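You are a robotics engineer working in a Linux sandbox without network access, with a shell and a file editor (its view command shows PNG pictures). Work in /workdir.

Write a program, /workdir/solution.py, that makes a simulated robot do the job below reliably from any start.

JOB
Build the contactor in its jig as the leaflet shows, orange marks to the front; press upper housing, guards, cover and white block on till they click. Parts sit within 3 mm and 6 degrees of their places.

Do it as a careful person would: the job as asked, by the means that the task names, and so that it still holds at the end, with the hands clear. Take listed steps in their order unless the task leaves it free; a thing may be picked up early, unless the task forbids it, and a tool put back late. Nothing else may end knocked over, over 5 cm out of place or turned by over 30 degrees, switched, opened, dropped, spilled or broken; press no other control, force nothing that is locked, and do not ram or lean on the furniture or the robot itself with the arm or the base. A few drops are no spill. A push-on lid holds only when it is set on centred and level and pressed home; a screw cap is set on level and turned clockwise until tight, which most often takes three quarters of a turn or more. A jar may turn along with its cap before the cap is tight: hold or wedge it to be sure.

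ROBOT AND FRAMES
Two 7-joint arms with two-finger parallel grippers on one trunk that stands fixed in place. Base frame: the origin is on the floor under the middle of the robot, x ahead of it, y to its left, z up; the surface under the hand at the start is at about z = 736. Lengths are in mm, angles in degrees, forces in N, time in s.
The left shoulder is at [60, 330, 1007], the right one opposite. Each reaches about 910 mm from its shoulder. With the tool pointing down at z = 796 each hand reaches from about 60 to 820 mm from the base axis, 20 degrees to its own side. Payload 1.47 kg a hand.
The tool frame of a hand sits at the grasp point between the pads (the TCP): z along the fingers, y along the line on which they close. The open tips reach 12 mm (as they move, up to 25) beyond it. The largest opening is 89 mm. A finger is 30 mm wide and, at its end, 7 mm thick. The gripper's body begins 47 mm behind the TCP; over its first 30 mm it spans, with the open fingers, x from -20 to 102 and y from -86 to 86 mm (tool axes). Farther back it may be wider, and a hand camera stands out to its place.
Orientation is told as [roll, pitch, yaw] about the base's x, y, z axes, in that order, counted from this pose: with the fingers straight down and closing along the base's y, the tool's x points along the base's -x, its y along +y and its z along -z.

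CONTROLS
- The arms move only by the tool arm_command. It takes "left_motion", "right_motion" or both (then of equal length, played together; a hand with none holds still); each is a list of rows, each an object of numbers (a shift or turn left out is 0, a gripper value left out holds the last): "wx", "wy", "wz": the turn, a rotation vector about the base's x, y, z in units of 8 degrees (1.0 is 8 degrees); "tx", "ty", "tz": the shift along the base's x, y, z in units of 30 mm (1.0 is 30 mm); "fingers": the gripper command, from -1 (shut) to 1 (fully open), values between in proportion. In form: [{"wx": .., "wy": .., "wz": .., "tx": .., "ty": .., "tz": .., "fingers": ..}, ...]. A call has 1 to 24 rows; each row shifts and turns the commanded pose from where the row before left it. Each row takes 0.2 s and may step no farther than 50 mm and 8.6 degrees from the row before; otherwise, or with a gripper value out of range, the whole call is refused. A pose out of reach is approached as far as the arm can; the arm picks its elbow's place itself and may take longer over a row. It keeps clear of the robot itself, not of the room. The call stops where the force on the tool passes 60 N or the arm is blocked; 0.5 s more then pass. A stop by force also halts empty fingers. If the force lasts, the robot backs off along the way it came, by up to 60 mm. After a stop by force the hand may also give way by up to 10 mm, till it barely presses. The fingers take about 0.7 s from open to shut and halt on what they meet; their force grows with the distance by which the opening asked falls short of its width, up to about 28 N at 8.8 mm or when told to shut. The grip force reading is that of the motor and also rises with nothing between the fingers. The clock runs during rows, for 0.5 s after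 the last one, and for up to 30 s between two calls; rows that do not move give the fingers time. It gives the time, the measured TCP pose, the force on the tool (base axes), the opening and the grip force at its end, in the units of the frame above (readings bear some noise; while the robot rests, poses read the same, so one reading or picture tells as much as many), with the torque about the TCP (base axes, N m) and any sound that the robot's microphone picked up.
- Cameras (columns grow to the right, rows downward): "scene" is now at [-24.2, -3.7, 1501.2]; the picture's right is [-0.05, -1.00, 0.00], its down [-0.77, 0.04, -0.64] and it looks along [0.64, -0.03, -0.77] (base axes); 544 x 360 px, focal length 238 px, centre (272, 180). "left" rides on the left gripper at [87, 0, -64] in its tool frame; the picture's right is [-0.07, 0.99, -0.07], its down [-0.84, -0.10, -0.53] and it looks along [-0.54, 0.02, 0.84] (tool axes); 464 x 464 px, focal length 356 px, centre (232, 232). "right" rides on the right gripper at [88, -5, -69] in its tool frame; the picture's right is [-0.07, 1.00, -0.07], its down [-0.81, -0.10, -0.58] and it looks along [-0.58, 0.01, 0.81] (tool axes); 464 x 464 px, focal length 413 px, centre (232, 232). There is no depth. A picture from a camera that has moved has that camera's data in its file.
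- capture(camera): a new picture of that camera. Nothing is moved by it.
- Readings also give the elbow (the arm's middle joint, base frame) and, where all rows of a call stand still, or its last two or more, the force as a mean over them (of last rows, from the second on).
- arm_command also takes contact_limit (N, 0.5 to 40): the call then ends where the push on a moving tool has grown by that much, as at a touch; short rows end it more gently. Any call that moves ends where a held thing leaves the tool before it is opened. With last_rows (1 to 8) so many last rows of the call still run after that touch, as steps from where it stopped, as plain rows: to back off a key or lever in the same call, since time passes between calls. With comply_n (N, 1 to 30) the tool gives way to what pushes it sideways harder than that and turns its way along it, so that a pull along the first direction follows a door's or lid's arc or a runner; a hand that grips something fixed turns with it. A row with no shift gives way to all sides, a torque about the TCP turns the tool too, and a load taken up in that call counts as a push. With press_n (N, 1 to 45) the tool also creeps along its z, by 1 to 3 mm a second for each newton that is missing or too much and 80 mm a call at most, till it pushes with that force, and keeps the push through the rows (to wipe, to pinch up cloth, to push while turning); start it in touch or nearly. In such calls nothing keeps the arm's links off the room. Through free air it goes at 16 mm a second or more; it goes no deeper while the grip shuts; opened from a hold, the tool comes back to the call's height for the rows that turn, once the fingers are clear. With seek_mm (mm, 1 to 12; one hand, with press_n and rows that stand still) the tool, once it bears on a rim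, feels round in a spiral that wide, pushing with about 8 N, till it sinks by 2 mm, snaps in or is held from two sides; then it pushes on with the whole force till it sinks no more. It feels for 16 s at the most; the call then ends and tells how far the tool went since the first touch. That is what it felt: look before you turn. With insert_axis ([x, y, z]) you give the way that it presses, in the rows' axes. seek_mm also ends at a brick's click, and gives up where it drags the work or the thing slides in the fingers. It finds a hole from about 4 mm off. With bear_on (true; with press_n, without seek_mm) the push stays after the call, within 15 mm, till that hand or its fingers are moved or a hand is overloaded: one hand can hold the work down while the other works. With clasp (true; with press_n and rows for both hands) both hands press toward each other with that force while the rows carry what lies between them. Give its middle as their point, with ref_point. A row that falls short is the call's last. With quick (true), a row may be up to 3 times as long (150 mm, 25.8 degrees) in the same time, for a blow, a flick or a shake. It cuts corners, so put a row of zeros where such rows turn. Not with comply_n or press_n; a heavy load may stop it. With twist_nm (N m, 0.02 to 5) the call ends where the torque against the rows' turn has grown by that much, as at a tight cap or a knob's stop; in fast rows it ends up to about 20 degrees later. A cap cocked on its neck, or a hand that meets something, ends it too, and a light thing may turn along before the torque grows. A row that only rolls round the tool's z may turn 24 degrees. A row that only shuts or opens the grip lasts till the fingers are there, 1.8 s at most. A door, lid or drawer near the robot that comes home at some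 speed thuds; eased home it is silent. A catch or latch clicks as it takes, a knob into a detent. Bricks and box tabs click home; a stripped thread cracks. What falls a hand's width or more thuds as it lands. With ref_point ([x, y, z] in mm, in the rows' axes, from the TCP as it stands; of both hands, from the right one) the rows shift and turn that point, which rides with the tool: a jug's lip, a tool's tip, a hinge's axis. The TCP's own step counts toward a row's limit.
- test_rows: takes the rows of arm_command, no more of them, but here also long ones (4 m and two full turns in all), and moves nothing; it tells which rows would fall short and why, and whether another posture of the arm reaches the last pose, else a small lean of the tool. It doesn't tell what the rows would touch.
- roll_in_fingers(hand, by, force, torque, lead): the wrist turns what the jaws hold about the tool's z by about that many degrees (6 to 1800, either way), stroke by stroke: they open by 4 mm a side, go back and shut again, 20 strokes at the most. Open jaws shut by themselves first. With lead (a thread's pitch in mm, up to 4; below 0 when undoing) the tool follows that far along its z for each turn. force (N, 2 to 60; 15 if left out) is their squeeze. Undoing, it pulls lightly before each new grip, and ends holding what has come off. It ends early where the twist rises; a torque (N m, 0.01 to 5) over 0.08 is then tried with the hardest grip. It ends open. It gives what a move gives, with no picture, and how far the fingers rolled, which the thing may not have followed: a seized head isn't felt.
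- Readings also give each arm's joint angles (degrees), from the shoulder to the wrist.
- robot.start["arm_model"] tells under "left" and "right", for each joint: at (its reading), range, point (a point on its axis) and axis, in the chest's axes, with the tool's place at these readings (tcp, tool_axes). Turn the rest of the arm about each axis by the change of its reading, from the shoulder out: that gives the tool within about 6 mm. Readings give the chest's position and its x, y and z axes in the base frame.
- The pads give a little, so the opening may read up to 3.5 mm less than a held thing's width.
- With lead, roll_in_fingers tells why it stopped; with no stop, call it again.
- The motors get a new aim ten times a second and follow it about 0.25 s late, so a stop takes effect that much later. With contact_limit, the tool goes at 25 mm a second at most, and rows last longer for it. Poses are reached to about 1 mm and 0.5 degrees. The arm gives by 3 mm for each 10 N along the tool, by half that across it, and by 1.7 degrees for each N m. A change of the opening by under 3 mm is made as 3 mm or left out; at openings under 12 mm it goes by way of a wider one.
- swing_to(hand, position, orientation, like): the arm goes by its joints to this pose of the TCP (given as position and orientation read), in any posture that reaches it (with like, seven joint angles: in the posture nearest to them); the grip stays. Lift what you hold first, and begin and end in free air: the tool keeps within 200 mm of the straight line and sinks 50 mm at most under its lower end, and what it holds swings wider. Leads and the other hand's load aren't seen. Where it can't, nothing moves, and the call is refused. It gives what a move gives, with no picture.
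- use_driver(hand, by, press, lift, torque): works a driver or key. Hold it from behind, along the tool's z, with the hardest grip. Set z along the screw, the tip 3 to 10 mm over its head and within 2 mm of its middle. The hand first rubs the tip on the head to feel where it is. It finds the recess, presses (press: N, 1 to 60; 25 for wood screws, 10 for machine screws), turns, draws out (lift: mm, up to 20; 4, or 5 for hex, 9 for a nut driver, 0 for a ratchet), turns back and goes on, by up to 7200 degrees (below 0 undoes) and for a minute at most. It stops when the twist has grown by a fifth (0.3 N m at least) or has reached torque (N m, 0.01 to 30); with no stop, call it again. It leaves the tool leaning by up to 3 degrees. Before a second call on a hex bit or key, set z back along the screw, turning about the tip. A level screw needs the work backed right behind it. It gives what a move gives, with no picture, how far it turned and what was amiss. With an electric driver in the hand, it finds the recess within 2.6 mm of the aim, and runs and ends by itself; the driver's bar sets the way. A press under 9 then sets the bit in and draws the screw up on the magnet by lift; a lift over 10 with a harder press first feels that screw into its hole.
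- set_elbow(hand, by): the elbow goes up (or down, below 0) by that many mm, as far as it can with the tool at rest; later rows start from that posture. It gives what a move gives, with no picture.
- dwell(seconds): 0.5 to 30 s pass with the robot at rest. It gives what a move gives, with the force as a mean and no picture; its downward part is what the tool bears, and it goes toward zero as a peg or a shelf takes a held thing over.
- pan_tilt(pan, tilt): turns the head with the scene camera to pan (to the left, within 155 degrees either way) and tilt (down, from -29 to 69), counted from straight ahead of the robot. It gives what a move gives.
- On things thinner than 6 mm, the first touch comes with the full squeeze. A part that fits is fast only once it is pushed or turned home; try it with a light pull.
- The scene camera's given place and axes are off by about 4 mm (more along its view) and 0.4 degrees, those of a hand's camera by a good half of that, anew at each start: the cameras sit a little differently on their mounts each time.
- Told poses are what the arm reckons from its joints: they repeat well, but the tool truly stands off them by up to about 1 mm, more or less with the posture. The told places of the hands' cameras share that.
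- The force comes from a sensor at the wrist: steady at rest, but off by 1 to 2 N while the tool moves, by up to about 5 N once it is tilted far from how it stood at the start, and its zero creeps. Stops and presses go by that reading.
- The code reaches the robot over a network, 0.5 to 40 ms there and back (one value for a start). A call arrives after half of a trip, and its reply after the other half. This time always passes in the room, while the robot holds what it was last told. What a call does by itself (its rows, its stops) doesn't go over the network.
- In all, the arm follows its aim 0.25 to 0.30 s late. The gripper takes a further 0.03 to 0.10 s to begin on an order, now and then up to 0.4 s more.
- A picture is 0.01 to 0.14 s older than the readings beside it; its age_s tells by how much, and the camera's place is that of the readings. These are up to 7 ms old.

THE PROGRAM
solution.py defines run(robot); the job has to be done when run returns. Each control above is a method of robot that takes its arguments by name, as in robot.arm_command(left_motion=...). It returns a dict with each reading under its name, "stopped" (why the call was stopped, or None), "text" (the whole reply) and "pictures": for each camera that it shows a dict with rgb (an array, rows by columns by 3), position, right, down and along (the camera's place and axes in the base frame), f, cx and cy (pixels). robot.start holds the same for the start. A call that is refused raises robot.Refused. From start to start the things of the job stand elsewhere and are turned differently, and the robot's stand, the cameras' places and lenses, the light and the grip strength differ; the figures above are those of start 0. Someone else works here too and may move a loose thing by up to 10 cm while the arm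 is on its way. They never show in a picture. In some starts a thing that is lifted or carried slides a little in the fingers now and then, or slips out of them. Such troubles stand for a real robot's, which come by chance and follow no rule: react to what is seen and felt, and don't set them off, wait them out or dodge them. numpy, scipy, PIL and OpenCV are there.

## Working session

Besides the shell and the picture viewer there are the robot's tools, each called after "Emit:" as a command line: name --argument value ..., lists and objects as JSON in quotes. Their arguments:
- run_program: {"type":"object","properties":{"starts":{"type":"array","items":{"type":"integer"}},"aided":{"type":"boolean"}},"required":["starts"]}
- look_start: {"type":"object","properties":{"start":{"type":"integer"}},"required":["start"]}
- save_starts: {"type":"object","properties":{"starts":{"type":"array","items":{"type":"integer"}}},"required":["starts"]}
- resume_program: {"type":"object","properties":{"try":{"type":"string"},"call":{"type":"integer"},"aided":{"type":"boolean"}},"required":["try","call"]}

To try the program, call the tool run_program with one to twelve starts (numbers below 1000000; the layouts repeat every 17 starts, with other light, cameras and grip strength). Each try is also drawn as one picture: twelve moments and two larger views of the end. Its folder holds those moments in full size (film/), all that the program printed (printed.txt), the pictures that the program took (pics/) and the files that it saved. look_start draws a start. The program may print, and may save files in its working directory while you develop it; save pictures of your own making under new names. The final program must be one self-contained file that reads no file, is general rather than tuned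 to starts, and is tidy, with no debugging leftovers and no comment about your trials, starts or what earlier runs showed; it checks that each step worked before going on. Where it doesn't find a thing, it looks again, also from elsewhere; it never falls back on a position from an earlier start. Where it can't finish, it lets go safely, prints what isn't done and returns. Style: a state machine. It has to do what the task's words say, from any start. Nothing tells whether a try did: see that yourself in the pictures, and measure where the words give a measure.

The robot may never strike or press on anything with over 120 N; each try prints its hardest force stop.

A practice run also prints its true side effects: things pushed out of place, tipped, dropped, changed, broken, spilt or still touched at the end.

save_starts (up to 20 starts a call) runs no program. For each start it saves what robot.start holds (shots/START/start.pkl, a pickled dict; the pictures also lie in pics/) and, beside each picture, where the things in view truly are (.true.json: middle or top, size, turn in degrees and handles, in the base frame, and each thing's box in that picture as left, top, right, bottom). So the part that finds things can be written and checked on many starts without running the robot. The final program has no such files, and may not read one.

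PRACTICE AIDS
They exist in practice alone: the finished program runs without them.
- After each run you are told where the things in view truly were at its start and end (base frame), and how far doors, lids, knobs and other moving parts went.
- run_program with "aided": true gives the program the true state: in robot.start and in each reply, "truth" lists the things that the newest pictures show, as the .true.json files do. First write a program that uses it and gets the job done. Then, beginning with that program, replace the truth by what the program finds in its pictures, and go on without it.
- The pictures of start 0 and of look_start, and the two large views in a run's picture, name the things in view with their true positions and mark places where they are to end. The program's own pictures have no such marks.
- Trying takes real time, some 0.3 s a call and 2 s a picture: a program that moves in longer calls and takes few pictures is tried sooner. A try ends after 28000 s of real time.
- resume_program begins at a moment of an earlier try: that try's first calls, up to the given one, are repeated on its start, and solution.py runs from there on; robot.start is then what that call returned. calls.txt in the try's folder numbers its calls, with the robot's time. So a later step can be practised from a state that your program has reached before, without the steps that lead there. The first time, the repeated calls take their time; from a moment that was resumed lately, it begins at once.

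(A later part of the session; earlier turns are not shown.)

```bash
cd /workdir && cat src/c_vision.py src/d_arm.py
```

```text
# ---------------------------------------------------------------- seeing

class Body:
    """A shape at a pose: in the base frame, or in the tool's frame if it rides with the hand."""

    def __init__(self, shape, where, scale=1.0, riding=False):
        self.shape, self.pose, self.scale, self.riding = shape, where, scale, riding

    def copy(self, where=None):
        return Body(self.shape, self.pose if where is None else where, self.scale, self.riding)

    def point(self, nominal):
        return apply(self.pose, np.asarray(nominal) * self.scale)

    @property
    def middle(self):
        return self.point(self.shape.middle)

    @property
    def corners(self):
        return self.point(self.shape.ends.reshape(-1, 3))

    def distance(self, points):
        """How near the nearest of some points comes, if that is under 10 mm."""
        points = apply(inverse(self.pose), points) / self.scale
        near = ((points > self.shape.low - 10) & (points < self.shape.high + 10)).all(1)
        return min(10, self.shape.distance(points[near]).min()) if near.any() else 10


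class Relief:
    """The edges of a picture."""

    def __init__(self, picture):
        self.picture, self.fields = picture, {}

    def nearest(self, pixels, normals, blur):
        """How far along each normal there is an edge, and how surely."""
        span = np.ceil(2.5 * blur + 1)
        steps = np.arange(-span, span + 0.1, 0.5)
        profile = 0
        for aside in (-1.5, 0, 1.5):
            line = (pixels + aside * normals[:, ::-1] * (-1, 1))[:, None] + steps[:, None] * normals[:, None]
            profile += cv2.remap(self.picture, line.astype(np.float32), None, cv2.INTER_CUBIC,
                                 borderMode=cv2.BORDER_REPLICATE) / 3
        slope = np.sqrt(((profile[:, 2:] - profile[:, :-2]) ** 2).mean(2))
        before, here, after = slope[:, :-2], slope[:, 1:-1], slope[:, 2:]
        peak = (here > before) & (here >= after)
        offsets = steps[2:-2] + peak * 0.25 * (before - after) / np.minimum(before - 2 * here + after, -1e-6)
        pull = peak * here ** 2 / (here ** 2 + 16) * np.exp(-0.5 * (offsets / blur) ** 2)
        return (pull * offsets).sum(1) / (pull.sum(1) + 1e-9), pull.sum(1)

    def field(self, blur):
        """For each pixel a complex number: the edge strength round it, at twice the angle of the edge's normal."""
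        blur = 1.25 ** round(np.log(blur) / np.log(1.25))
        if blur not in self.fields:
            down, right = np.gradient(self.picture, axis=(0, 1))
            squared = ((right + 1j * down) ** 2).mean(2)
            squared /= abs(squared) + (2 + self.picture.mean(2) / 40) ** 2
            real, imaginary = (cv2.GaussianBlur(part, (0, 0), blur) for part in (squared.real, squared.imag))
            self.fields[blur] = (real + 1j * imaginary) * np.float32(np.hypot(1, blur / 2))
        return self.fields[blur]


def tones_of(rgb):
    red, green, blue = np.moveaxis(np.log(rgb + 4), -1, 0)
    return np.stack([red - green, blue - green, (red + green + blue) / 3], -1)


class View:
    """A picture and the camera that took it."""

    def __init__(self, picture, arm=None):
        axes = np.column_stack([picture['right'], picture['down'], picture['along']])
        self.told = pose(np.subtract(picture['position'], arm.offset if arm else 0), Rotation.from_matrix(axes).as_matrix())
        self.focal = picture['f']
        self.centre = np.array([picture['cx'], picture['cy']]) - 0.5
        self.rgb = cv2.GaussianBlur(picture['rgb'].astype(np.float32), (0, 0), 0.7)
        self.arm = arm
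        self.tool = self.told @ inverse(arm.mount) if arm else None
        self.fingers = arm.fingers() if arm else []
        self.slack = np.zeros(3)
        self.reliefs, self.likenesses = {}, {}

    @property
    def camera(self):
        return pose(self.slack) @ self.told @ self.arm.lens if self.arm else self.told

    @cached_property
    def cast(self):
        """The colour cast, judged by the brightest things that are not overexposed."""
        pixels = self.rgb[self.rgb.max(2) < 248]
        return np.median(tones_of(pixels[pixels.min(1) >= np.percentile(pixels.min(1), 96)]), 0)[:2]

    @cached_property
    def tones(self):
        cast = self.arm.cast if self.arm and self.arm.cast is not None else self.cast
        return tones_of(self.rgb) - np.float32([*cast, np.log(self.rgb.mean() + 4)])

    def likeness(self, colour):
        if colour not in self.likenesses:
            excess = (self.tones - np.clip(self.tones, *np.float32(COLOURS[colour]))) / np.float32([0.05, 0.05, 0.2])
            self.likenesses[colour] = np.exp(-(excess ** 2).sum(2))
        return self.likenesses[colour]

    def relief(self, shape):
        """Edges to compare the shape with. For a spring, the gaps between its turns are filled in."""
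        ribbed = shape.colour == 'wire'
        if ribbed not in self.reliefs:
            disc = cv2.getStructuringElement(cv2.MORPH_ELLIPSE, (5, 5))
            layers = [cv2.morphologyEx(self.rgb[..., :2], way, disc) for way in (cv2.MORPH_OPEN, cv2.MORPH_CLOSE)]
            self.reliefs[ribbed] = Relief(cv2.GaussianBlur(np.dstack(layers), (0, 0), 0.7) if ribbed else self.rgb)
        return self.reliefs[ribbed]

    def frame_of(self, body):
        """The body's pose in the camera's frame."""
        return inverse(self.arm.mount @ self.arm.lens if body.riding else self.camera) @ body.pose

    def pixels(self, points):
        """Where points of the camera's frame show."""
        return points[..., :2] / np.maximum(points[..., 2:], 1) * self.focal + self.centre

    def cells(self, points):
        """The same as indices into the flattened picture; points outside of it land on its border."""
        pixels = np.clip(self.pixels(points) + 0.5, 0, 2 * self.centre).astype(int)
        return pixels[..., 1] * self.rgb.shape[1] + pixels[..., 0]

    def open_pixels(self, known):
        """A mask of the pixels that neither the fingers nor the known bodies take up."""
        mask = np.zeros(self.rgb.shape[:2], np.float32)
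        mask[2:-2, 2:-2] = 1
        for body in [*known, *self.fingers]:
            corners = apply(self.frame_of(body), body.shape.ends.reshape(-1, 3) * body.scale)
            cv2.fillConvexPoly(mask, cv2.convexHull(self.pixels(corners).clip(-9000, 9000).round().astype(np.int32)), 0)
        return mask

    def shows(self, points, hiding, but=None):
        """Which points of the camera's frame lie in the picture with nothing in front of them."""
        shown = (abs(self.pixels(points) - self.centre) < self.centre - 4).all(1)
        rays = unit(points)
        for body in [*hiding, *self.fingers]:
            frame = self.frame_of(body)
            middle = apply(frame, body.shape.middle * body.scale)
            near = np.flatnonzero(shown & (length(np.cross(rays, middle)) < body.shape.radius))
            if body is not but and len(near):
                back = inverse(frame)
                depth = body.shape.cast(back[:3, 3] / body.scale, apply(back, points[near]) / body.scale, faces=False)
                shown[near] = depth * body.scale > length(points[near]) - 1
        return shown

    def project(self, body, index):
        """Some edge samples of the body: their places in the camera's frame, and their normals in the picture."""
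        frame = self.frame_of(body)
        points = apply(frame, body.shape.points[index] * body.scale)
        along = self.pixels(points + 0.1 * body.shape.tangents[index] @ frame[:3, :3].T) - self.pixels(points)
        return points, unit(along)[:, ::-1] * (-1, 1)

    def eye_of(self, body):
        return inverse(self.frame_of(body))[:3, 3] / body.scale

    def edges_of(self, body, hiding):
        index, weight = body.shape.visible_edges(self.eye_of(body))
        shown = self.shows(self.project(body, index)[0], hiding, body)
        return index[shown], weight[shown]

    def colours_of(self, body, hiding, count=36):
        """For sight lines that meet the body: the colour due there, and how well the picture has it."""
        points, colours = body.shape.visible_faces(self.eye_of(body), count)
        points = apply(self.frame_of(body), points * body.scale)
        shown = self.shows(points, hiding, body)
        cells = self.cells(points[shown])
        return colours[shown], np.array([self.likeness(c).flat[cell] for c, cell in zip(colours[shown], cells)])


def agreement(views, body, hiding=()):
    """How well the pictures bear out the body's edges and colours, from 0 to 1."""
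    edges, colours = np.array([0, 5.0]), np.array([0, 20.0])
    for view in views:
        index, weight = view.edges_of(body, hiding)
        points, normals = view.project(body, index)
        response = view.relief(body.shape).field(0.8).flat[view.cells(points)] * (normals @ (1, -1j)) ** 2
        edges += weight @ np.clip(2 * response.real, -1, 1), weight.sum()
        likeness = view.colours_of(body, hiding)[1]
        colours += likeness.sum(), len(likeness)
    return edges[0] / edges[1] * colours[0] / colours[1]


def scores(views, masks, body, shifts, step):
    """A rough agreement for the body at each of many shifts in the base frame."""
    shape = body.shape
    some = np.linspace(0, len(shape.points) - 1, min(len(shape.points), 300)).astype(int)
    edges, colours = np.zeros((2, 2, len(shifts)))
    for view, mask in zip(views, masks):
        moves = (shifts @ view.camera[:3, :3])[:, None]
        index, weight = shape.visible_edges(view.eye_of(body), some)
        points, normals = view.project(body, index)
        field = view.relief(shape).field(max(0.6, 0.55 * step * view.focal / length(view.eye_of(body))))
        cells = view.cells(points + moves)
        shown = mask.take(cells)
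        edges += ((field.take(cells) * shown) @ (weight * (normals @ (1, -1j)) ** 2)).real, (shown + 0.3) @ weight
        points, due = shape.visible_faces(view.eye_of(body), 10)
        cells = view.cells(apply(view.frame_of(body), points * body.scale) + moves)
        for colour in set(due):
            shown = mask.take(cells[:, due == colour])
            colours += (view.likeness(colour).take(cells[:, due == colour]) * shown).sum(1), (shown + 0.3).sum(1)
    return edges[0] / edges[1] * colours[0] / colours[1]


def search(views, body, attitudes, around, reach, known=(), count=4):
    """The likeliest places of a body on the level plane through a point, within reach of that point."""
    step = 0.06 * body.shape.radius + 0.6
    masks = [view.open_pixels(known) for view in views]
    line = np.arange(-reach, reach + step, step)
    places = np.stack(np.meshgrid(line, line, 0), -1).reshape(-1, 3)
    tiles = (places + reach) // (2 * (reach + step) / np.ceil(reach / max(50, body.shape.radius))) @ (1, 100, 0)
    places = places + around
    middles = places + body.copy(attitudes[0]).middle
    coloured = sum(cv2.blur(view.likeness(body.shape.colour) * mask, (9, 9)).take(
        view.cells(apply(inverse(view.camera), middles))) for view, mask in zip(views, masks)) > 0.08 * len(views)
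    results = []
    for tile in np.unique(tiles[coloured]):
        spots = places[coloured & (tiles == tile)]
        for attitude in attitudes:
            values = scores(views, masks, body.copy(pose(spots.mean(0)) @ attitude), spots - spots.mean(0), step)
            results.append((values.max(), body.copy(pose(spots[values.argmax()]) @ attitude)))
    best = []
    for _, candidate in sorted(results, key=lambda result: -result[0]):
        if len(best) < count and all(gap(candidate, other) > 5 * step for other in best):
            best.append(candidate)
    return best


def gap(body, other):
    """How far the same shape's corners are apart in two poses."""
    return length(body.corners - other.corners).max()


def moved_by(step):
    return pose(step[:3], turn(step[3:]))


def fit(views, loose, hiding=(), blur=4.0, calibrate=False, scale_play=0.0):
    """Moves bodies until their edges lie on those of the pictures.

    loose lists (body, frame, play): the body may shift along and turn about the frame's axes by about
    play (mm, degrees). With calibrate, the hand camera's seat on its bracket is refined too.
    """
    bodies = [body for body, _, _ in loose]
    hiding = [*bodies, *(body for body in hiding if body not in bodies)]
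    first_slack = 6 * len(loose)
    play = np.concatenate([*(play for _, _, play in loose), [0.25 * (len(views) > 1)] * 3 * len(views),
                           np.multiply((2.5, 2.5, 3.5, 0.4, 0.4, 0.4), calibrate), [scale_play]])
    stiffness = 1 / np.maximum(play, 1e-6) ** 2
    state = np.concatenate([np.zeros(first_slack), *(view.slack for view in views), np.zeros(7)])
    before = [body.copy() for body in bodies]
    lens = views[0].arm.lens if calibrate else None
    blurs = [*np.geomspace(blur, 0.8, 4 + int(4 * np.log(blur / 0.8))), 0.8, 0.8]
    for count, blur in enumerate(blurs):
        if count in (0, len(blurs) // 2):
            sights = [(i, k, *view.edges_of(body, hiding)) for i, view in enumerate(views) for k, body in enumerate(bodies)]
        matrix, vector = np.diag(stiffness), -stiffness * state
        for i, k, index, weight in sights:
            if not len(index):
                continue
            view, body, frame = views[i], bodies[k], views[i].frame_of(bodies[k])
            points, normals = view.project(body, index)
            pixels = view.pixels(points)
            offset, sureness = view.relief(body.shape).nearest(pixels, normals, blur)
            gain = np.column_stack([normals * view.focal, -(normals * (pixels - view.centre)).sum(1)]) / points[:, 2:]
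            pivot = frame @ inverse(body.pose) @ loose[k][1]
            lever = points - apply(pivot, state[6 * k:6 * k + 3])
            rows = np.zeros((len(index), len(state)))
            rows[:, 6 * k:6 * k + 3] = gain @ pivot[:3, :3]
            rows[:, 6 * k + 3:6 * k + 6] = np.radians(np.cross(lever, gain)) @ pivot[:3, :3]
            rows[:, first_slack + 3 * i:first_slack + 3 * i + 3] = -gain @ view.camera[:3, :3] * (not body.riding)
            rows[:, -7:-1] = -np.hstack([gain, np.radians(np.cross(points, gain))])
            rows[:, -1] = (gain * (points - frame[:3, 3])).sum(1) / body.scale
            trust = weight * sureness / (sureness + 0.3) / (8 * blur ** 2)
            matrix += rows.T @ (rows * trust[:, None])
            vector += rows.T @ (trust * offset)
        state += np.linalg.solve(matrix, vector)
        for k, (body, frame, _) in enumerate(loose):
            body.pose = frame @ moved_by(state[6 * k:6 * k + 6]) @ inverse(frame) @ before[k].pose
            body.scale = before[k].scale + state[-1]
        for i, view in enumerate(views):
            view.slack = state[first_slack + 3 * i:first_slack + 3 * i + 3].copy()
        if calibrate:
            views[0].arm.lens = lens @ moved_by(state[-7:-1])
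    for view in views:
        view.slack = np.zeros(3)


def locate(views, body, attitudes, around, reach, known=(), rise=1.5, count=4):
    """Searches for a body that rests on a level plane. Returns its agreement and the body as it lies."""
    best = 0, None
    for candidate in search(views, body, attitudes, around, reach, known, count):
        blur = max(1.5, 0.07 * body.shape.radius * views[0].focal / length(views[0].eye_of(candidate)))
        fit(views, [(candidate, pose(candidate.middle), (10, 10, rise, 0, 0, 15))], known, blur)
        if all(other.distance(candidate.middle[None]) > 0 for other in known):
            best = max(best, (agreement(views, candidate, known), candidate), key=lambda result: result[0])
    return best


def standing(period=180, step=7.5):
    return [upright(0, 0, 0, yaw) for yaw in np.arange(0, period, step)]


def face_forward(views, body, hiding=()):
    """Turns the body by half a turn if its orange mark shows on the other side. Returns how clear that is."""
    evidence = []
    for where in (body.pose, body.pose @ upright(0, 0, 0, 180)):
        marks = np.concatenate([likeness[due == 'orange'] for due, likeness in
                                (view.colours_of(body.copy(where), hiding, 80) for view in views)])
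        evidence.append((marks.sum() / (len(marks) + 5), where))
    body.pose = max(evidence, key=lambda pair: pair[0])[1]
    return abs(evidence[0][0] - evidence[1][0])


# ---------------------------------------------------------------- moving

DOWNWARD = np.diag([-1.0, 1.0, -1.0])
WIDEST = 88.8
ARM_LENGTH, WRIST_BACK, WRIST_ASIDE = 648.9, 247, 76


def tip_reach(opening):
    """How far the fingertips reach beyond the TCP; they swing on links of 55 mm."""
    return np.sqrt(55 ** 2 - (opening / 2 - 9) ** 2) - 29.6


def fingers_at(opening):
    tip = pose((0, opening / 2, tip_reach(opening)), DOWNWARD)
    return [Body(FINGER, upright(0, 0, 0, yaw) @ tip, riding=True) for yaw in (0, 180)]


def heading_and_lean(tool):
    """Splits a tool pose into a turn about the vertical and a lean (a rotation vector in the turned frame)."""
    rotation = tool[:3, :3] @ DOWNWARD
    heading = np.degrees(np.arctan2(rotation[1, 0] - rotation[0, 1], rotation[0, 0] + rotation[1, 1]))
    return heading, turn_of(turn(-heading * Z) @ rotation)


def row_between(start, goal):
    step = [*(goal[:3, 3] - start[:3, 3]) / 30, *turn_of(goal[:3, :3] @ start[:3, :3].T) / 8]
    return dict(zip(('tx', 'ty', 'tz', 'wx', 'wy', 'wz'), map(float, step)))


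class Arm:
    """One arm with its gripper and camera. aim is the commanded pose, from which rows count."""

    def __init__(self, robot, hand):
        self.robot, self.hand, self.reply = robot, hand, robot.start
        self.side = 1 if hand == 'left' else -1
        self.shoulder = np.array([60, 330 * self.side, 1007.0])
        self.offset, self.lens, self.cast = np.zeros(3), np.eye(4), None
        self.aim = self.tool
        picture = robot.start['pictures'].get(hand) or robot.capture(camera=hand)['pictures'][hand]
        self.mount = inverse(self.tool) @ View(picture).told

    def read(self, name):
        return np.array(self.reply[f'{self.hand}_{name}'])

    @property
    def tool(self):
        rotation = Rotation.from_euler('xyz', self.read('orientation'), degrees=True).as_matrix()
        return pose(self.read('position') - self.offset, rotation @ DOWNWARD)

    @property
    def opening(self):
        return float(self.read('grip_width'))

    def fingers(self):
        return fingers_at(self.opening)

    def look(self):
        return View(self.robot.capture(camera=self.hand)['pictures'][self.hand], self)

    def bearing(self, point):
        return np.degrees(np.arctan2(*(point - self.shoulder)[1::-1]))

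    def winding(self, tool):
        """How far the wrist is wound from its stop, where the camera would look straight outward."""
        return self.side * (heading_and_lean(tool)[0] - self.bearing(tool[:3, 3])) % 360

    def path(self, goals, step=45.0, angle=8.0):
        """Poses from the aim through the goals, never winding the wrist across its stop."""
        poses = [self.aim]
        for goal in goals:
            ends = [np.array([*p[:3, 3], *heading_and_lean(p)[1], self.bearing(p[:3, 3]) + self.side * self.winding(p)])
                    for p in (poses[-1], goal)]
            change = ends[1] - ends[0]
            count = int(max(length(change[:3]) / step, length(change[3:]) / angle)) + 1
            for values in np.linspace(*ends, count + 1)[1:]:
                poses.append(pose(values[:3], turn(Z * values[6]) @ turn(values[3:6]) @ DOWNWARD))
        return poses

    def command(self, rows, **options):
        self.reply = self.robot.arm_command(**{self.hand + '_motion': rows}, **options)
        LOG.call(self, rows, options)  #dev
        return self.reply['stopped']

    def move(self, *goals, opening=None, step=45.0, rest=1, **options):
        """Moves through the goals. Returns why the robot stopped early, or None."""
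        poses = self.path(goals, step)
        poses += poses[-1:] * rest
        grip = {} if opening is None else {'fingers': float(np.clip(2 * opening / WIDEST - 1, -1, 1))}
        rows = [row_between(start, goal) | grip for start, goal in zip(poses, poses[1:])]
        stopped = None
        while rows and not stopped:
            stopped, rows = self.command(rows[:24], **options), rows[24:]
        self.aim = self.tool if stopped or not self.is_at(poses[-1]) else poses[-1]
        return stopped

    def is_at(self, goal):
        miss = inverse(goal) @ self.tool
        return length(miss[:3, 3]) < 3 and length(turn_of(miss[:3, :3])) < 1.5

    def settle(self, goal):
        """Takes out what the joints leave over of a move."""
        for _ in range(3):
            miss = goal @ inverse(self.tool)
            if length((goal - self.tool)[:2, 3]) < 0.35:
                break
            self.move(pose((goal - self.tool)[:3, 3] * 0.8) @ self.aim)

    def feel(self, shift, limit, step=1.5):
        """Shifts the tool slowly until it meets something. Returns why it stopped early, or None."""
        return self.move(pose(shift) @ self.aim, step=step, rest=0, contact_limit=limit)

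    def set_opening(self, opening):
        return self.move(opening=opening, rest=2)

    def spare_reach(self, tool):
        shoulder = apply(inverse(tool), self.shoulder)
        return ARM_LENGTH - np.hypot(shoulder[2] + WRIST_BACK, length(shoulder[:2]) - WRIST_ASIDE)

    def strain(self, tool):
        """A cost that grows as the arm nears full stretch or the wrist its stop."""
        spare, unwound = self.spare_reach(tool), 180 - abs(self.winding(tool) - 180)
        return (max(0, 16 - spare) / 5) ** 2 + (max(0, 55 - unwound) / 20) ** 2 + 50 * (spare < 2) + 50 * (unwound < 12)

    def eased(self, tool, pivot=None):
        """The pose, with the fingers leaned outward about a point as far as it takes to reach it."""
        pivot = tool[:3, 3] if pivot is None else pivot
        axis = np.cross(unit((pivot - self.shoulder) * (1, 1, 0)), Z)
        leaned = [pose(pivot, turn(axis * lean)) @ pose(-pivot) @ tool for lean in range(40)]
        return next((p for p in leaned if self.spare_reach(p) > 15), leaned[-1])

    def viewpoint(self, target, distance, heading):
        """The tool pose from which the camera looks at the target, with the heading kept off the wrist's stop."""
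        winding = np.clip(self.side * (heading - self.bearing(target)) % 360, 25, 335)
        rotation = turn(Z * (self.bearing(target) + self.side * winding)) @ DOWNWARD
        return self.eased(pose(target - rotation @ apply(self.mount, Z * distance), rotation), target)

    def heading(self, point, winding):
        return self.bearing(point) + self.side * winding

    @property
    def parking(self):
        return pose((330, 520 * self.side, 1020), turn(Z * 90 * self.side) @ DOWNWARD)
```

```bash
cd /workdir && cat src/e_plan.py src/f_job.py dev/log.py dev/off.py dev/show.py
```

```text
# ---------------------------------------------------------------- choosing a grip

class Grip(NamedTuple):
    """The tool's pose in the part's frame, and the width between the pads."""
    cost: float
    pose: np.ndarray
    width: float


class Plan(NamedTuple):
    cost: float
    arm: Arm
    grip: Grip
    source: np.ndarray
    opening: float
    target: np.ndarray


def grips_on(part, scale):
    """All ways to take a part, the best first."""
    grips = []
    for (rank, hold), flip, lean, share, aside in product(
            enumerate(part.holds), (1, -1), range(-30, 31, 5), (1, 0.8, 0.6), (0, -5, 5, -10, 10)):
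        along = turn(hold.axis * lean) @ -Z
        across = np.cross(flip * hold.axis, along)
        width = hold.width * scale
        tips = (hold.point - Z * hold.depth * share) * scale + across * aside
        cost = 2 * rank + abs(lean) / 10 + 6 * (1 - share) + abs(aside) / 5
        grips.append(Grip(cost, pose(tips - along * tip_reach(width), np.column_stack([across, flip * hold.axis, along])), width))
    return sorted(grips, key=lambda grip: grip.cost)


def crowding(tool, openings, things):
    """A cost that grows as the hand comes near things, there or on its way down."""
    hand = np.vstack([PALM.points, *(finger.point(FINGER.points) for w in openings for finger in fingers_at(w))])
    hand = apply(tool, hand)
    room = min(thing.distance(hand) for thing in things)
    return max(0, 3.5 - room) ** 2 / 2 + 30 * (room < 0.3)


def same_poses(part, where):
    return [where @ upright(0, 0, 0, yaw) for yaw in range(0, 360, part.period)]


def plan_transfer(arms, body, target, things, lift):
    """The cheapest way for one of the arms to take the body and set it at the target."""
    part, best = PARTS[body.shape], None
    for grip, arm in product(grips_on(part, body.scale), arms):
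        base = grip.cost + length(body.middle - arm.shoulder) / 50
        if best and base >= best.cost:
            continue

        def strains(where, height):
            return [(arm.strain(p @ grip.pose) + arm.strain(raised(p @ grip.pose, height)), p) for p in same_poses(part, where)]

        sources, targets = strains(body.pose, 30), strains(target, lift)
        if best and base + min(c for c, _ in sources) + min(c for c, _ in targets) >= best.cost:
            continue
        taking, source, opening = min(
            ((cost + (14 - gap) / 6 + crowding(p @ grip.pose, (grip.width, min(grip.width + gap, WIDEST)), things), p, grip.width + gap)
             for (cost, p), gap in product(sources, (14, 8))), key=lambda option: option[0])
        setting, goal = min(((cost + crowding(p @ grip.pose, (grip.width, grip.width + 5), things), p) for cost, p in targets),
                            key=lambda option: option[0])
        own = body.copy(np.eye(4)).distance(apply(grip.pose, np.vstack([f.point(FINGER.points) for f in fingers_at(grip.width + 3)])))
        cost = base + taking + setting + 30 * (own < 1)
        if not best or cost < best.cost:
            best = Plan(cost, arm, grip, source, opening, goal)
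    return best


# ---------------------------------------------------------------- the job

class Stuck(Exception):
    """The job cannot go on."""


class Job:
    """The state machine. Each state is a method that returns the next state."""

    def __init__(self, robot):
        self.robot = robot
        self.arms = [Arm(robot, 'left'), Arm(robot, 'right')]
        self.arm = None
        self.scale = 0.97
        self.jig, self.trays, self.loose, self.built = None, [], [], []
        self.body = self.held = self.plan = None

    @property
    def step(self):
        return STEPS[len(self.built)]

    @property
    def things(self):
        return [self.jig, *self.trays, *self.loose, *self.built]

    def others(self, body):
        return [thing for thing in self.things if thing is not body]

    @property
    def floor(self):
        return self.jig.pose[2, 3] + (FLOOR - PLATE) * self.scale

    @property
    def guide(self):
        return next(body for body in [self.jig, *self.built] if body.shape is self.step.guide)

    @property
    def seat(self):
        x, y, _ = self.guide.point((*self.step.place[:2], self.guide.shape.high[2]))
        return upright(x, y, self.jig.point(self.step.place)[2], yaw_of(self.guide.pose))

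    @property
    def lift(self):
        """How far above its seat the part is clear of the whole assembly."""
        return max(body.corners[:, 2].max() for body in [self.jig, *self.built]) + 10 - self.seat[2, 3]

    def use(self, arm):
        if self.arm not in (None, arm):
            self.travel(self.arm.parking)
        self.arm = arm

    def travel(self, goal, **options):
        """Moves the working hand to the goal, over whatever stands on the way."""
        arm = self.arm
        line = np.linspace(arm.aim[:2, 3], goal[:2, 3], 40)
        tops = [thing.corners[:, 2].max() for thing in self.things
                if length(line - thing.middle[:2]).min() < thing.shape.radius + 65]
        load = np.vstack([body.corners for body in fingers_at(20) + fingers_at(70) + [self.held] * bool(self.held)])
        rises = [max(tops, default=self.floor) + 9 - apply(end, load)[:, 2].min() for end in (arm.aim, goal)]
        vias = [arm.eased(raised(end, rise)) for end, rise in zip((arm.aim, goal), rises) if rise > 0]
        return arm.move(*vias, goal, **options)

    def look_at(self, point, distance, heading, opening=WIDEST):
        self.travel(self.arm.viewpoint(point, distance, heading), opening=opening, rest=2)
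        return self.arm.look()

    def look_over_bench(self):
        for arm in self.arms:
            arm.move(arm.parking)
        self.robot.pan_tilt(pan=0, tilt=50)
        view = View(self.robot.capture(camera='scene')['pictures']['scene'])
        found = []
        for shape in (MAGNET_TRAY, JIG, TOP_TRAY):
            around = np.array([600, 0, 740 - shape.low[2]])
            score, body = locate([view], Body(shape, np.eye(4), self.scale), standing(), around, 500, found, rise=0)
            found.append(body)
        self.jig = found.pop(1)
        self.trays = found
        return self.calibrate

    def calibrate(self):
        first = self.arm is None
        tray = self.trays[first]
        self.use(min(self.arms, key=lambda arm: (arm.cast is not None, length(tray.middle - arm.shoulder))))
        arm, jig, views, places = self.arm, self.jig.copy(), [], []
        for distance, winding in ((330, 40), (220, 150), (220, 270)):
            views.append(self.look_at(jig.middle, distance, arm.heading(jig.middle, winding)))
            score, jig = locate(views[-1:], jig, [pose(rotation=jig.pose[:3, :3])], jig.pose[:3, 3], 45, rise=20, count=2)
            places.append(jig.pose[:3, 3])
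        for view, place in zip(views, places):
            view.slack = places[-1] - place
        arm.cast = np.median([view.cast for view in views], 0)
        clear = face_forward(views, jig)
        fit(views, [(jig, jig.pose, (20, 20, 20, 0, 0, 10))], blur=3, calibrate=True, scale_play=0.04)
        heading = arm.heading(jig.middle, 270)
        heading += wrap(yaw_of(jig.pose) - heading, 180)
        self.travel(arm.eased(pose(jig.point(Z * 12) + Z * tip_reach(18), turn(Z * heading) @ DOWNWARD), jig.middle), opening=18)
        arm.feel(-Z * 24, 3, step=1.05)
        height = min(apply(arm.tool, finger.corners)[:, 2].min() for finger in arm.fingers())
        LOG('touch', arm.hand, height - jig.pose[2, 3], 'mark', clear)  #dev
        arm.lens = inverse(arm.mount) @ pose(-Z * (height - jig.pose[2, 3])) @ arm.mount @ arm.lens
        jig.pose = raised(jig.pose, height - jig.pose[2, 3])
        fit(views, [(jig, jig.pose, (5, 5, 0, 0, 0, 5))], blur=1.5, calibrate=True, scale_play=0.02)
        LOG('jig', jig.pose[:3, 3], yaw_of(jig.pose), jig.scale * 100, agreement(views, jig), arm.lens[:3, 3])  #dev
        if first:
            self.jig, self.scale = jig, jig.scale
        else:
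            arm.offset = (jig.pose - self.jig.pose)[:3, 3]
            arm.aim = pose(-arm.offset) @ arm.aim
            self.jig.scale = self.scale = (self.scale + jig.scale) / 2
        return self.survey

    def survey(self):
        first = not self.loose
        tray, arm = self.trays[first], self.arm
        tray.pose[2, 3], tray.scale = self.floor, self.scale
        views = [self.look_at(tray.point(Z * 15), 330, arm.heading(tray.middle, winding)) for winding in (290, 170, 50)]
        fit(views, [(tray, tray.pose, (20, 20, 0, 0, 0, 5))], blur=12)
        found = []
        for part in sorted((step.part for step in (STEPS[6:] if first else STEPS[:6])), key=lambda part: -part.shape.radius):
            score, body = locate(views, Body(part.shape, np.eye(4), self.scale), standing(180 if part.period > 90 else 1),
                                 tray.pose[:3, 3], 170, found, rise=0.7)
            clear = face_forward(views, body, found) if part.period == 360 else 0
            LOG.body('survey %.2f %.2f' % (score, clear), body)  #dev
            found.append(body)
        fit(views, [(tray, tray.pose, (20, 20, 0, 0, 0, 5))], found, blur=4)
        LOG.keep('survey', views, [tray, *found])  #dev
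        self.loose += found
        return self.calibrate if first else self.choose

    def choose(self):
        if len(self.built) == len(STEPS):
            return self.finish
        LOG('=====', len(self.built), self.step.part.name)  #dev
        options = [(plan_transfer(self.arms, body, self.seat, self.others(body), self.lift), body)
                   for body in self.loose if body.shape is self.step.part.shape]
        self.plan, self.body = min(options, key=lambda option: option[0].cost)
        self.use(self.plan.arm)
        return self.approach

    def approach(self):
        arm, body = self.arm, self.body
        winding = arm.winding(self.plan.source @ self.plan.grip.pose)
        aside = min((w for w in (winding - 90, winding + 90) if 25 < w < 335), key=lambda w: abs(w - arm.winding(arm.aim)))
        views = [self.look_at(body.middle, 205, arm.heading(body.middle, w)) for w in (aside, winding)]
        fit(views, [(body, pose(body.middle), (4, 4, 0.7, 0, 0, 4))], self.things)
        LOG.body('close %.2f %.2f' % tuple(agreement([view], body, self.things) for view in views), body)  #dev
        LOG.keep('close', views, [body], self.things)  #dev
        self.plan = plan_transfer([arm], body, self.seat, self.others(body), self.lift)
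        LOG('plan %.1f grip %.1f' % (self.plan.cost, self.plan.grip.cost), self.plan.grip.width, self.plan.opening, self.plan.grip.pose[:3, 2:].T.ravel())  #dev
        return self.grasp

    def grasp(self):
        arm, plan, body = self.arm, self.plan, self.body
        tool = plan.source @ plan.grip.pose
        height = body.corners[:, 2].max() + 5 - min(apply(tool, f.corners)[:, 2].min() for f in fingers_at(plan.grip.width))
        arm.move(arm.eased(raised(tool, max(height, arm.aim[2, 3] - tool[2, 3] - 20))), opening=plan.opening)
        arm.move(raised(tool, height), step=5, contact_limit=5)
        arm.settle(raised(tool, height))
        arm.feel(-Z * height, 5, step=2.5)
        before = arm.tool
        arm.set_opening(plan.grip.width - 12)
        LOG('grip', arm.opening - plan.grip.width, (inverse(tool) @ before)[:3, 3])  #dev
        self.loose.remove(body)
        where = inverse(before) @ plan.source
        where[1, 3] = inverse(plan.grip.pose)[1, 3]
        self.held = Body(body.shape, where, self.scale, riding=True)
        arm.move(raised(arm.aim, 25), step=10, rest=0)
        return self.carry

    def carry(self):
        if self.travel(raised(self.plan.target @ inverse(self.held.pose), self.lift), step=30, rest=2):
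            raise Stuck('lost')
        return self.align

    def align(self):
        arm, held, guide = self.arm, self.held, self.guide
        view = arm.look()
        old, old_guide = held.pose, guide.pose  #dev
        fit([view], [(held, pose(Z * 15), (3, 0.5, 0.4, 1, 4, 1)), (guide, guide.pose, (2, 2, 0.3, 0, 0, 2))], self.built, blur=6)
        LOG('align %.2f %.2f' % (agreement([view], held), agreement([view], guide, [held, *self.built])), (held.pose - old)[:3, 3], turn_of((held.pose @ inverse(old))[:3, :3]), 'guide', (inverse(old_guide) @ guide.pose)[:3, 3])  #dev
        LOG.body('held', held.copy(arm.tool @ held.pose))  #dev
        LOG.keep('align', [view], [held, guide], self.built)  #dev
        return self.insert

    def insert(self):
        arm, held, part = self.arm, self.held, self.step.part
        now = arm.tool @ held.pose
        seat = self.seat @ upright(0, 0, 0, yaw_of(now) - yaw_of(self.seat) - wrap(yaw_of(now) - yaw_of(self.seat), part.period))
        tool = seat @ inverse(held.pose)
        arm.move(raised(tool, self.lift), raised(tool, part.lead + 3), step=4, contact_limit=5)
        arm.settle(raised(tool, part.lead + 3))
        stopped = arm.feel(-Z * (part.lead + 5), 6, step=1.2)
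        LOG('insert', bool(stopped), (inverse(seat) @ arm.tool @ held.pose)[:3, 3])  #dev
        if part.press_span:
            arm.move(rest=6, press_n=20)
            LOG('pressed', (inverse(seat) @ arm.tool @ held.pose)[:3, 3])  #dev
        self.body = Body(part.shape, seat, self.scale)
        arm.set_opening(self.plan.grip.width + 5)
        self.held = None
        arm.move(raised(arm.aim, 30), step=10)
        return self.press if part.press_span else self.inspect

    def press(self):
        arm, body, part = self.arm, self.body, self.step.part
        heading = heading_and_lean(arm.aim)[0]
        heading += wrap(yaw_of(body.pose) - heading, 180)
        top = body.point(Z * body.shape.high[2])
        tool = arm.eased(pose(top + Z * tip_reach(part.press_span), turn(Z * heading) @ DOWNWARD), top)
        arm.move(raised(tool, 15), opening=part.press_span, rest=3)
        arm.feel(-Z * 25, 4)
        LOG('top', (arm.tool - tool)[:3, 3])  #dev
        arm.move(rest=6, press_n=45)
        LOG('top pressed', (arm.tool - tool)[:3, 3])  #dev
        arm.aim = arm.tool
        arm.move(raised(tool, 8))
        arm.feel(-Z * 25, 4)
        LOG('top after', (arm.tool - tool)[:3, 3])  #dev
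        arm.move(raised(tool, 20))
        return self.inspect

    def inspect(self):
        arm, body = self.arm, self.body
        seat = body.pose
        self.built.append(body)
        winding = arm.winding(arm.aim)
        views = [self.look_at(body.middle, 205, arm.heading(body.middle, w)) for w in (winding, winding + np.copysign(90, 180 - winding))]
        fit(views, [(body, pose(body.middle), (3, 3, 3, 3, 3, 3))], self.things)
        LOG('inspect %.2f' % agreement(views, body, self.things), (inverse(seat) @ body.pose)[:3, 3], turn_of((inverse(seat) @ body.pose)[:3, :3]))  #dev
        LOG.body('built', body)  #dev
        LOG.keep('inspect', views, [body], self.things)  #dev
        return self.choose

    def finish(self):
        self.use(None)


def run(robot):
    robot = LOG.wrap(robot)  #dev
    job = Job(robot)
    LOG.job = job  #dev
    state = job.look_over_bench
    while state:
        state = state()


import pickle, time, traceback
np.set_printoptions(precision=1, suppress=True, linewidth=170)
NAMES = {LOWER: 'lower housing', CORE: 'laminated core', COIL: 'contactor coil', SPRING: 'return spring', ARMATURE: 'armature',
         BRIDGE: 'contact bridge', UPPER: 'upper housing', GUARD: 'terminal guard', COVER: 'arc cover', AUXILIARY: 'auxiliary block',
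         JIG: 'jig', MAGNET_TRAY: 'magnet parts tray', TOP_TRAY: 'top parts tray'}
class Log:
    def __init__(s): s.f = None; s.truth = []; s.n = 0; s.k = 0; s.pics = {}
    def __call__(s, *a):
        s.f.write(' '.join('%.2f' % x if isinstance(x, (float, np.floating)) else str(x) for x in a) + '\n'); s.f.flush()
    def wrap(s, robot):
        s.f = open('log.txt', 'w'); s.keys = set(robot.start) | {'truth', 'left_mean force', 'right_mean force'} | {h + " joints allow a turn about the tool's z of" for h in ('left', 'right')}
        class R:
            def __getattr__(r, name):
                x = getattr(robot, name)
                if name in ('start', 'Refused'): return x
                def f(**k):
                    d = x(**k); s.n += 1
                    if name == 'capture':
                        s.truth = (s.truth + [d.get('truth', [])])[-3:]
                        for p in d['pictures'].values(): p['call'] = s.n; p['truth'] = d.get('truth', [])
                    return d
                return f
        return R()
    def call(s, arm, rows, options):
        d = arm.reply
        s('    #%d t%.0f' % (s.n, d['time_s']), arm.hand[0], len(rows), *options.items(), arm.read('position'), 'F', arm.read('force'), 'w', arm.opening, 'j', arm.read('joint angles').round().astype(int),
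          ('TOUCH' if 'as much as was asked' in (d['stopped'] or '') else d['stopped'] or ''), *['%s: %s' % (k, d[k]) for k in d if k not in s.keys])
    def body(s, tag, b):
        T = [t for L in s.truth[-1:] for t in L if t['name'] == NAMES[b.shape]]
        if not T: return s(tag, NAMES[b.shape], b.middle, yaw_of(b.pose), 'tilt', tilt_of(b.pose))
        t = min(T, key=lambda t: length(b.middle - t['centre']))
        s(tag, NAMES[b.shape], t['centre'], 'err', b.middle - t['centre'], wrap(yaw_of(b.pose) - t['yaw'], PARTS[b.shape].period), 'tilt', tilt_of(b.pose), t['tilt'])
    def keep(s, tag, views, bodies, hiding=()):
        B = lambda L: [(NAMES[b.shape], b.pose.copy(), b.scale, b.riding) for b in L]
        s.k += 1
        pickle.dump(dict(tag=tag, step=len(s.job.built), views=[(v.source, v.arm.mount, v.arm.lens, v.arm.cast, v.arm.offset, v.opening) for v in views],
                         bodies=B(bodies), hiding=B([b for b in hiding if b not in bodies])), open('k%03d_%s.pkl' % (s.k, tag), 'wb'))
LOG = Log()
_view_init = View.__init__
def _init(v, picture, arm=None):
    _view_init(v, picture, arm); v.source = picture; v.opening = arm.opening if arm else None
View.__init__ = _init
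_run = run
def run(robot):
    try: _run(robot)
    except Exception: LOG(traceback.format_exc()); print(traceback.format_exc()[-600:])
    LOG('cpu', time.process_time())
import os; os.environ['OMP_NUM_THREADS']='1'; os.environ['OPENBLAS_NUM_THREADS']='1'
import glob,pickle,time,sys
for _f in sorted(glob.glob('/workdir/src/[a-z]_*.py')): exec(compile(open(_f).read(),_f,'exec'))
np.set_printoptions(precision=2,suppress=True,linewidth=170)
SH={'lower housing':LOWER,'laminated core':CORE,'contactor coil':COIL,'return spring':SPRING,'armature':ARMATURE,'contact bridge':BRIDGE,'upper housing':UPPER,'terminal guard':GUARD,'arc cover':COVER,'auxiliary block':AUXILIARY}
class FakeArm:
    fingers=Arm.fingers
    def __init__(s,hand,mount): s.hand=hand; s.mount=mount; s.lens=np.eye(4); s.opening=88; s.cast=None; s.offset=np.zeros(3)
_vi=View.__init__
def _init(s,p,a=None):
    _vi(s,p,a); s.raw=p['rgb']
View.__init__=_init
def surveys():
    return sorted(glob.glob('/workdir/runs/00[78]_start*/survey.pkl'),key=lambda f:int(f.split('start')[1].split('/')[0]))
def load(f):
    rec=pickle.load(open(f,'rb')); rec['n']=int(f.split('start')[1].split('/')[0])
    arms={h:FakeArm(h,m) for h,m in rec['mount'].items()}; V={}
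    for tag,h,op,pic,tr in rec['views']:
        arms[h].opening=op; V.setdefault((tag,h),[]).append(View(pic,arms[h]))
    rec['arms']=arms; rec['V']=V
    T=list(rec['truth'].values()); rec['T']=T
    rec['floor']=np.mean([t['centre'][2]-t['size'][2]/2 for t in T if t['name'] in SH])
    a=[(t['size'][0],(SH[t['name']].high-SH[t['name']].low)[0]) for t in T if t['name'] in SH and t['size'][0]>50]
    rec['scale']=np.sum(a,0)[0]/np.sum(a,0)[1]
    return rec
def tile(v,bodies,hiding=(),S=380,gamma=.7,margin=1.15,dots=True,box=None):
    U=[];Tt=[]
    for b in bodies:
        i,w=v.edges_of(b,[*hiding,*bodies]); fr=v.frame_of(b)
        if not len(i): continue
        p=apply(fr,b.shape.points[i]*b.scale); uv=v.pixels(p)
        n=unit(v.pixels(p+.1*b.shape.tangents[i]@fr[:3,:3].T)-uv)[:,::-1]*(-1,1)
        U.append(uv); Tt.append(v.relief(b.shape).nearest(uv,n,.8)[1])
    if not U: return cv2.resize(v.raw[...,::-1],(S,S))
    uv=np.vstack(U); tot=np.concatenate(Tt); bb=uv if box is None else np.vstack(U[:box])
    c=(bb.max(0)+bb.min(0))/2; r=(bb.max(0)-bb.min(0)).max()/2*margin; k=2*r/S
    im=cv2.warpAffine(v.raw,np.array([[k,0,c[0]-r],[0,k,c[1]-r]]),(S,S),flags=cv2.INTER_CUBIC|cv2.WARP_INVERSE_MAP)
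    im=np.ascontiguousarray((255*(im[...,::-1]/255.)**gamma).astype(np.uint8))
    if dots:
        for p,t in zip((uv-c+r)/k,tot): cv2.circle(im,(int(p[0]*8),int(p[1]*8)),6,(0,255,0) if t>.3 else (0,0,255),-1,cv2.LINE_AA,3)
    return im
def sheet(ims,cols,name):
    ims=list(ims)+[ims[0]*0]*(-len(ims)%cols)
    cv2.imwrite('/workdir/view/'+name,np.vstack([np.hstack(ims[i:i+cols]) for i in range(0,len(ims),cols)]))
exec(open('/workdir/dev/off.py').read())
ALL=dict(SH,jig=JIG); ALL['magnet parts tray']=MAGNET_TRAY; ALL['top parts tray']=TOP_TRAY
def kept(f):
    d=pickle.load(open(f,'rb')); vs=[]; a=None
    for pic,mount,lens,cast,off,op in d['views']:
        a=a or FakeArm('x',mount); a.lens,a.cast,a.offset,a.opening=lens,cast,off,op; vs.append(View(pic,a)); vs[-1].truth=pic.get('truth',[])
    B=lambda L:[Body(ALL[n],p,s,r) for n,p,s,r in L]
    return vs,B(d['bodies']),B(d['hiding']),d
if __name__=='__main__' and sys.argv[0].endswith('show.py'):
    # usage: show.py size cols dots pattern...
    S,cols,dots=map(int,sys.argv[1:4]); ims=[]
    for pat in sys.argv[4:]:
        for f in sorted(glob.glob('/workdir/runs/'+pat+'*.pkl')):
            vs,B,H,d=kept(f)
            for v in vs:
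                im=tile(v,B,H,S=S,dots=dots,margin=1.15 if len(B)>1 else 1.5); cv2.putText(im,f.split('start')[1][:-4]+' %d'%d['step'],(3,14),0,.5,(0,255,255),1); ims.append(im)
    sheet(ims,cols,'a.png')
```

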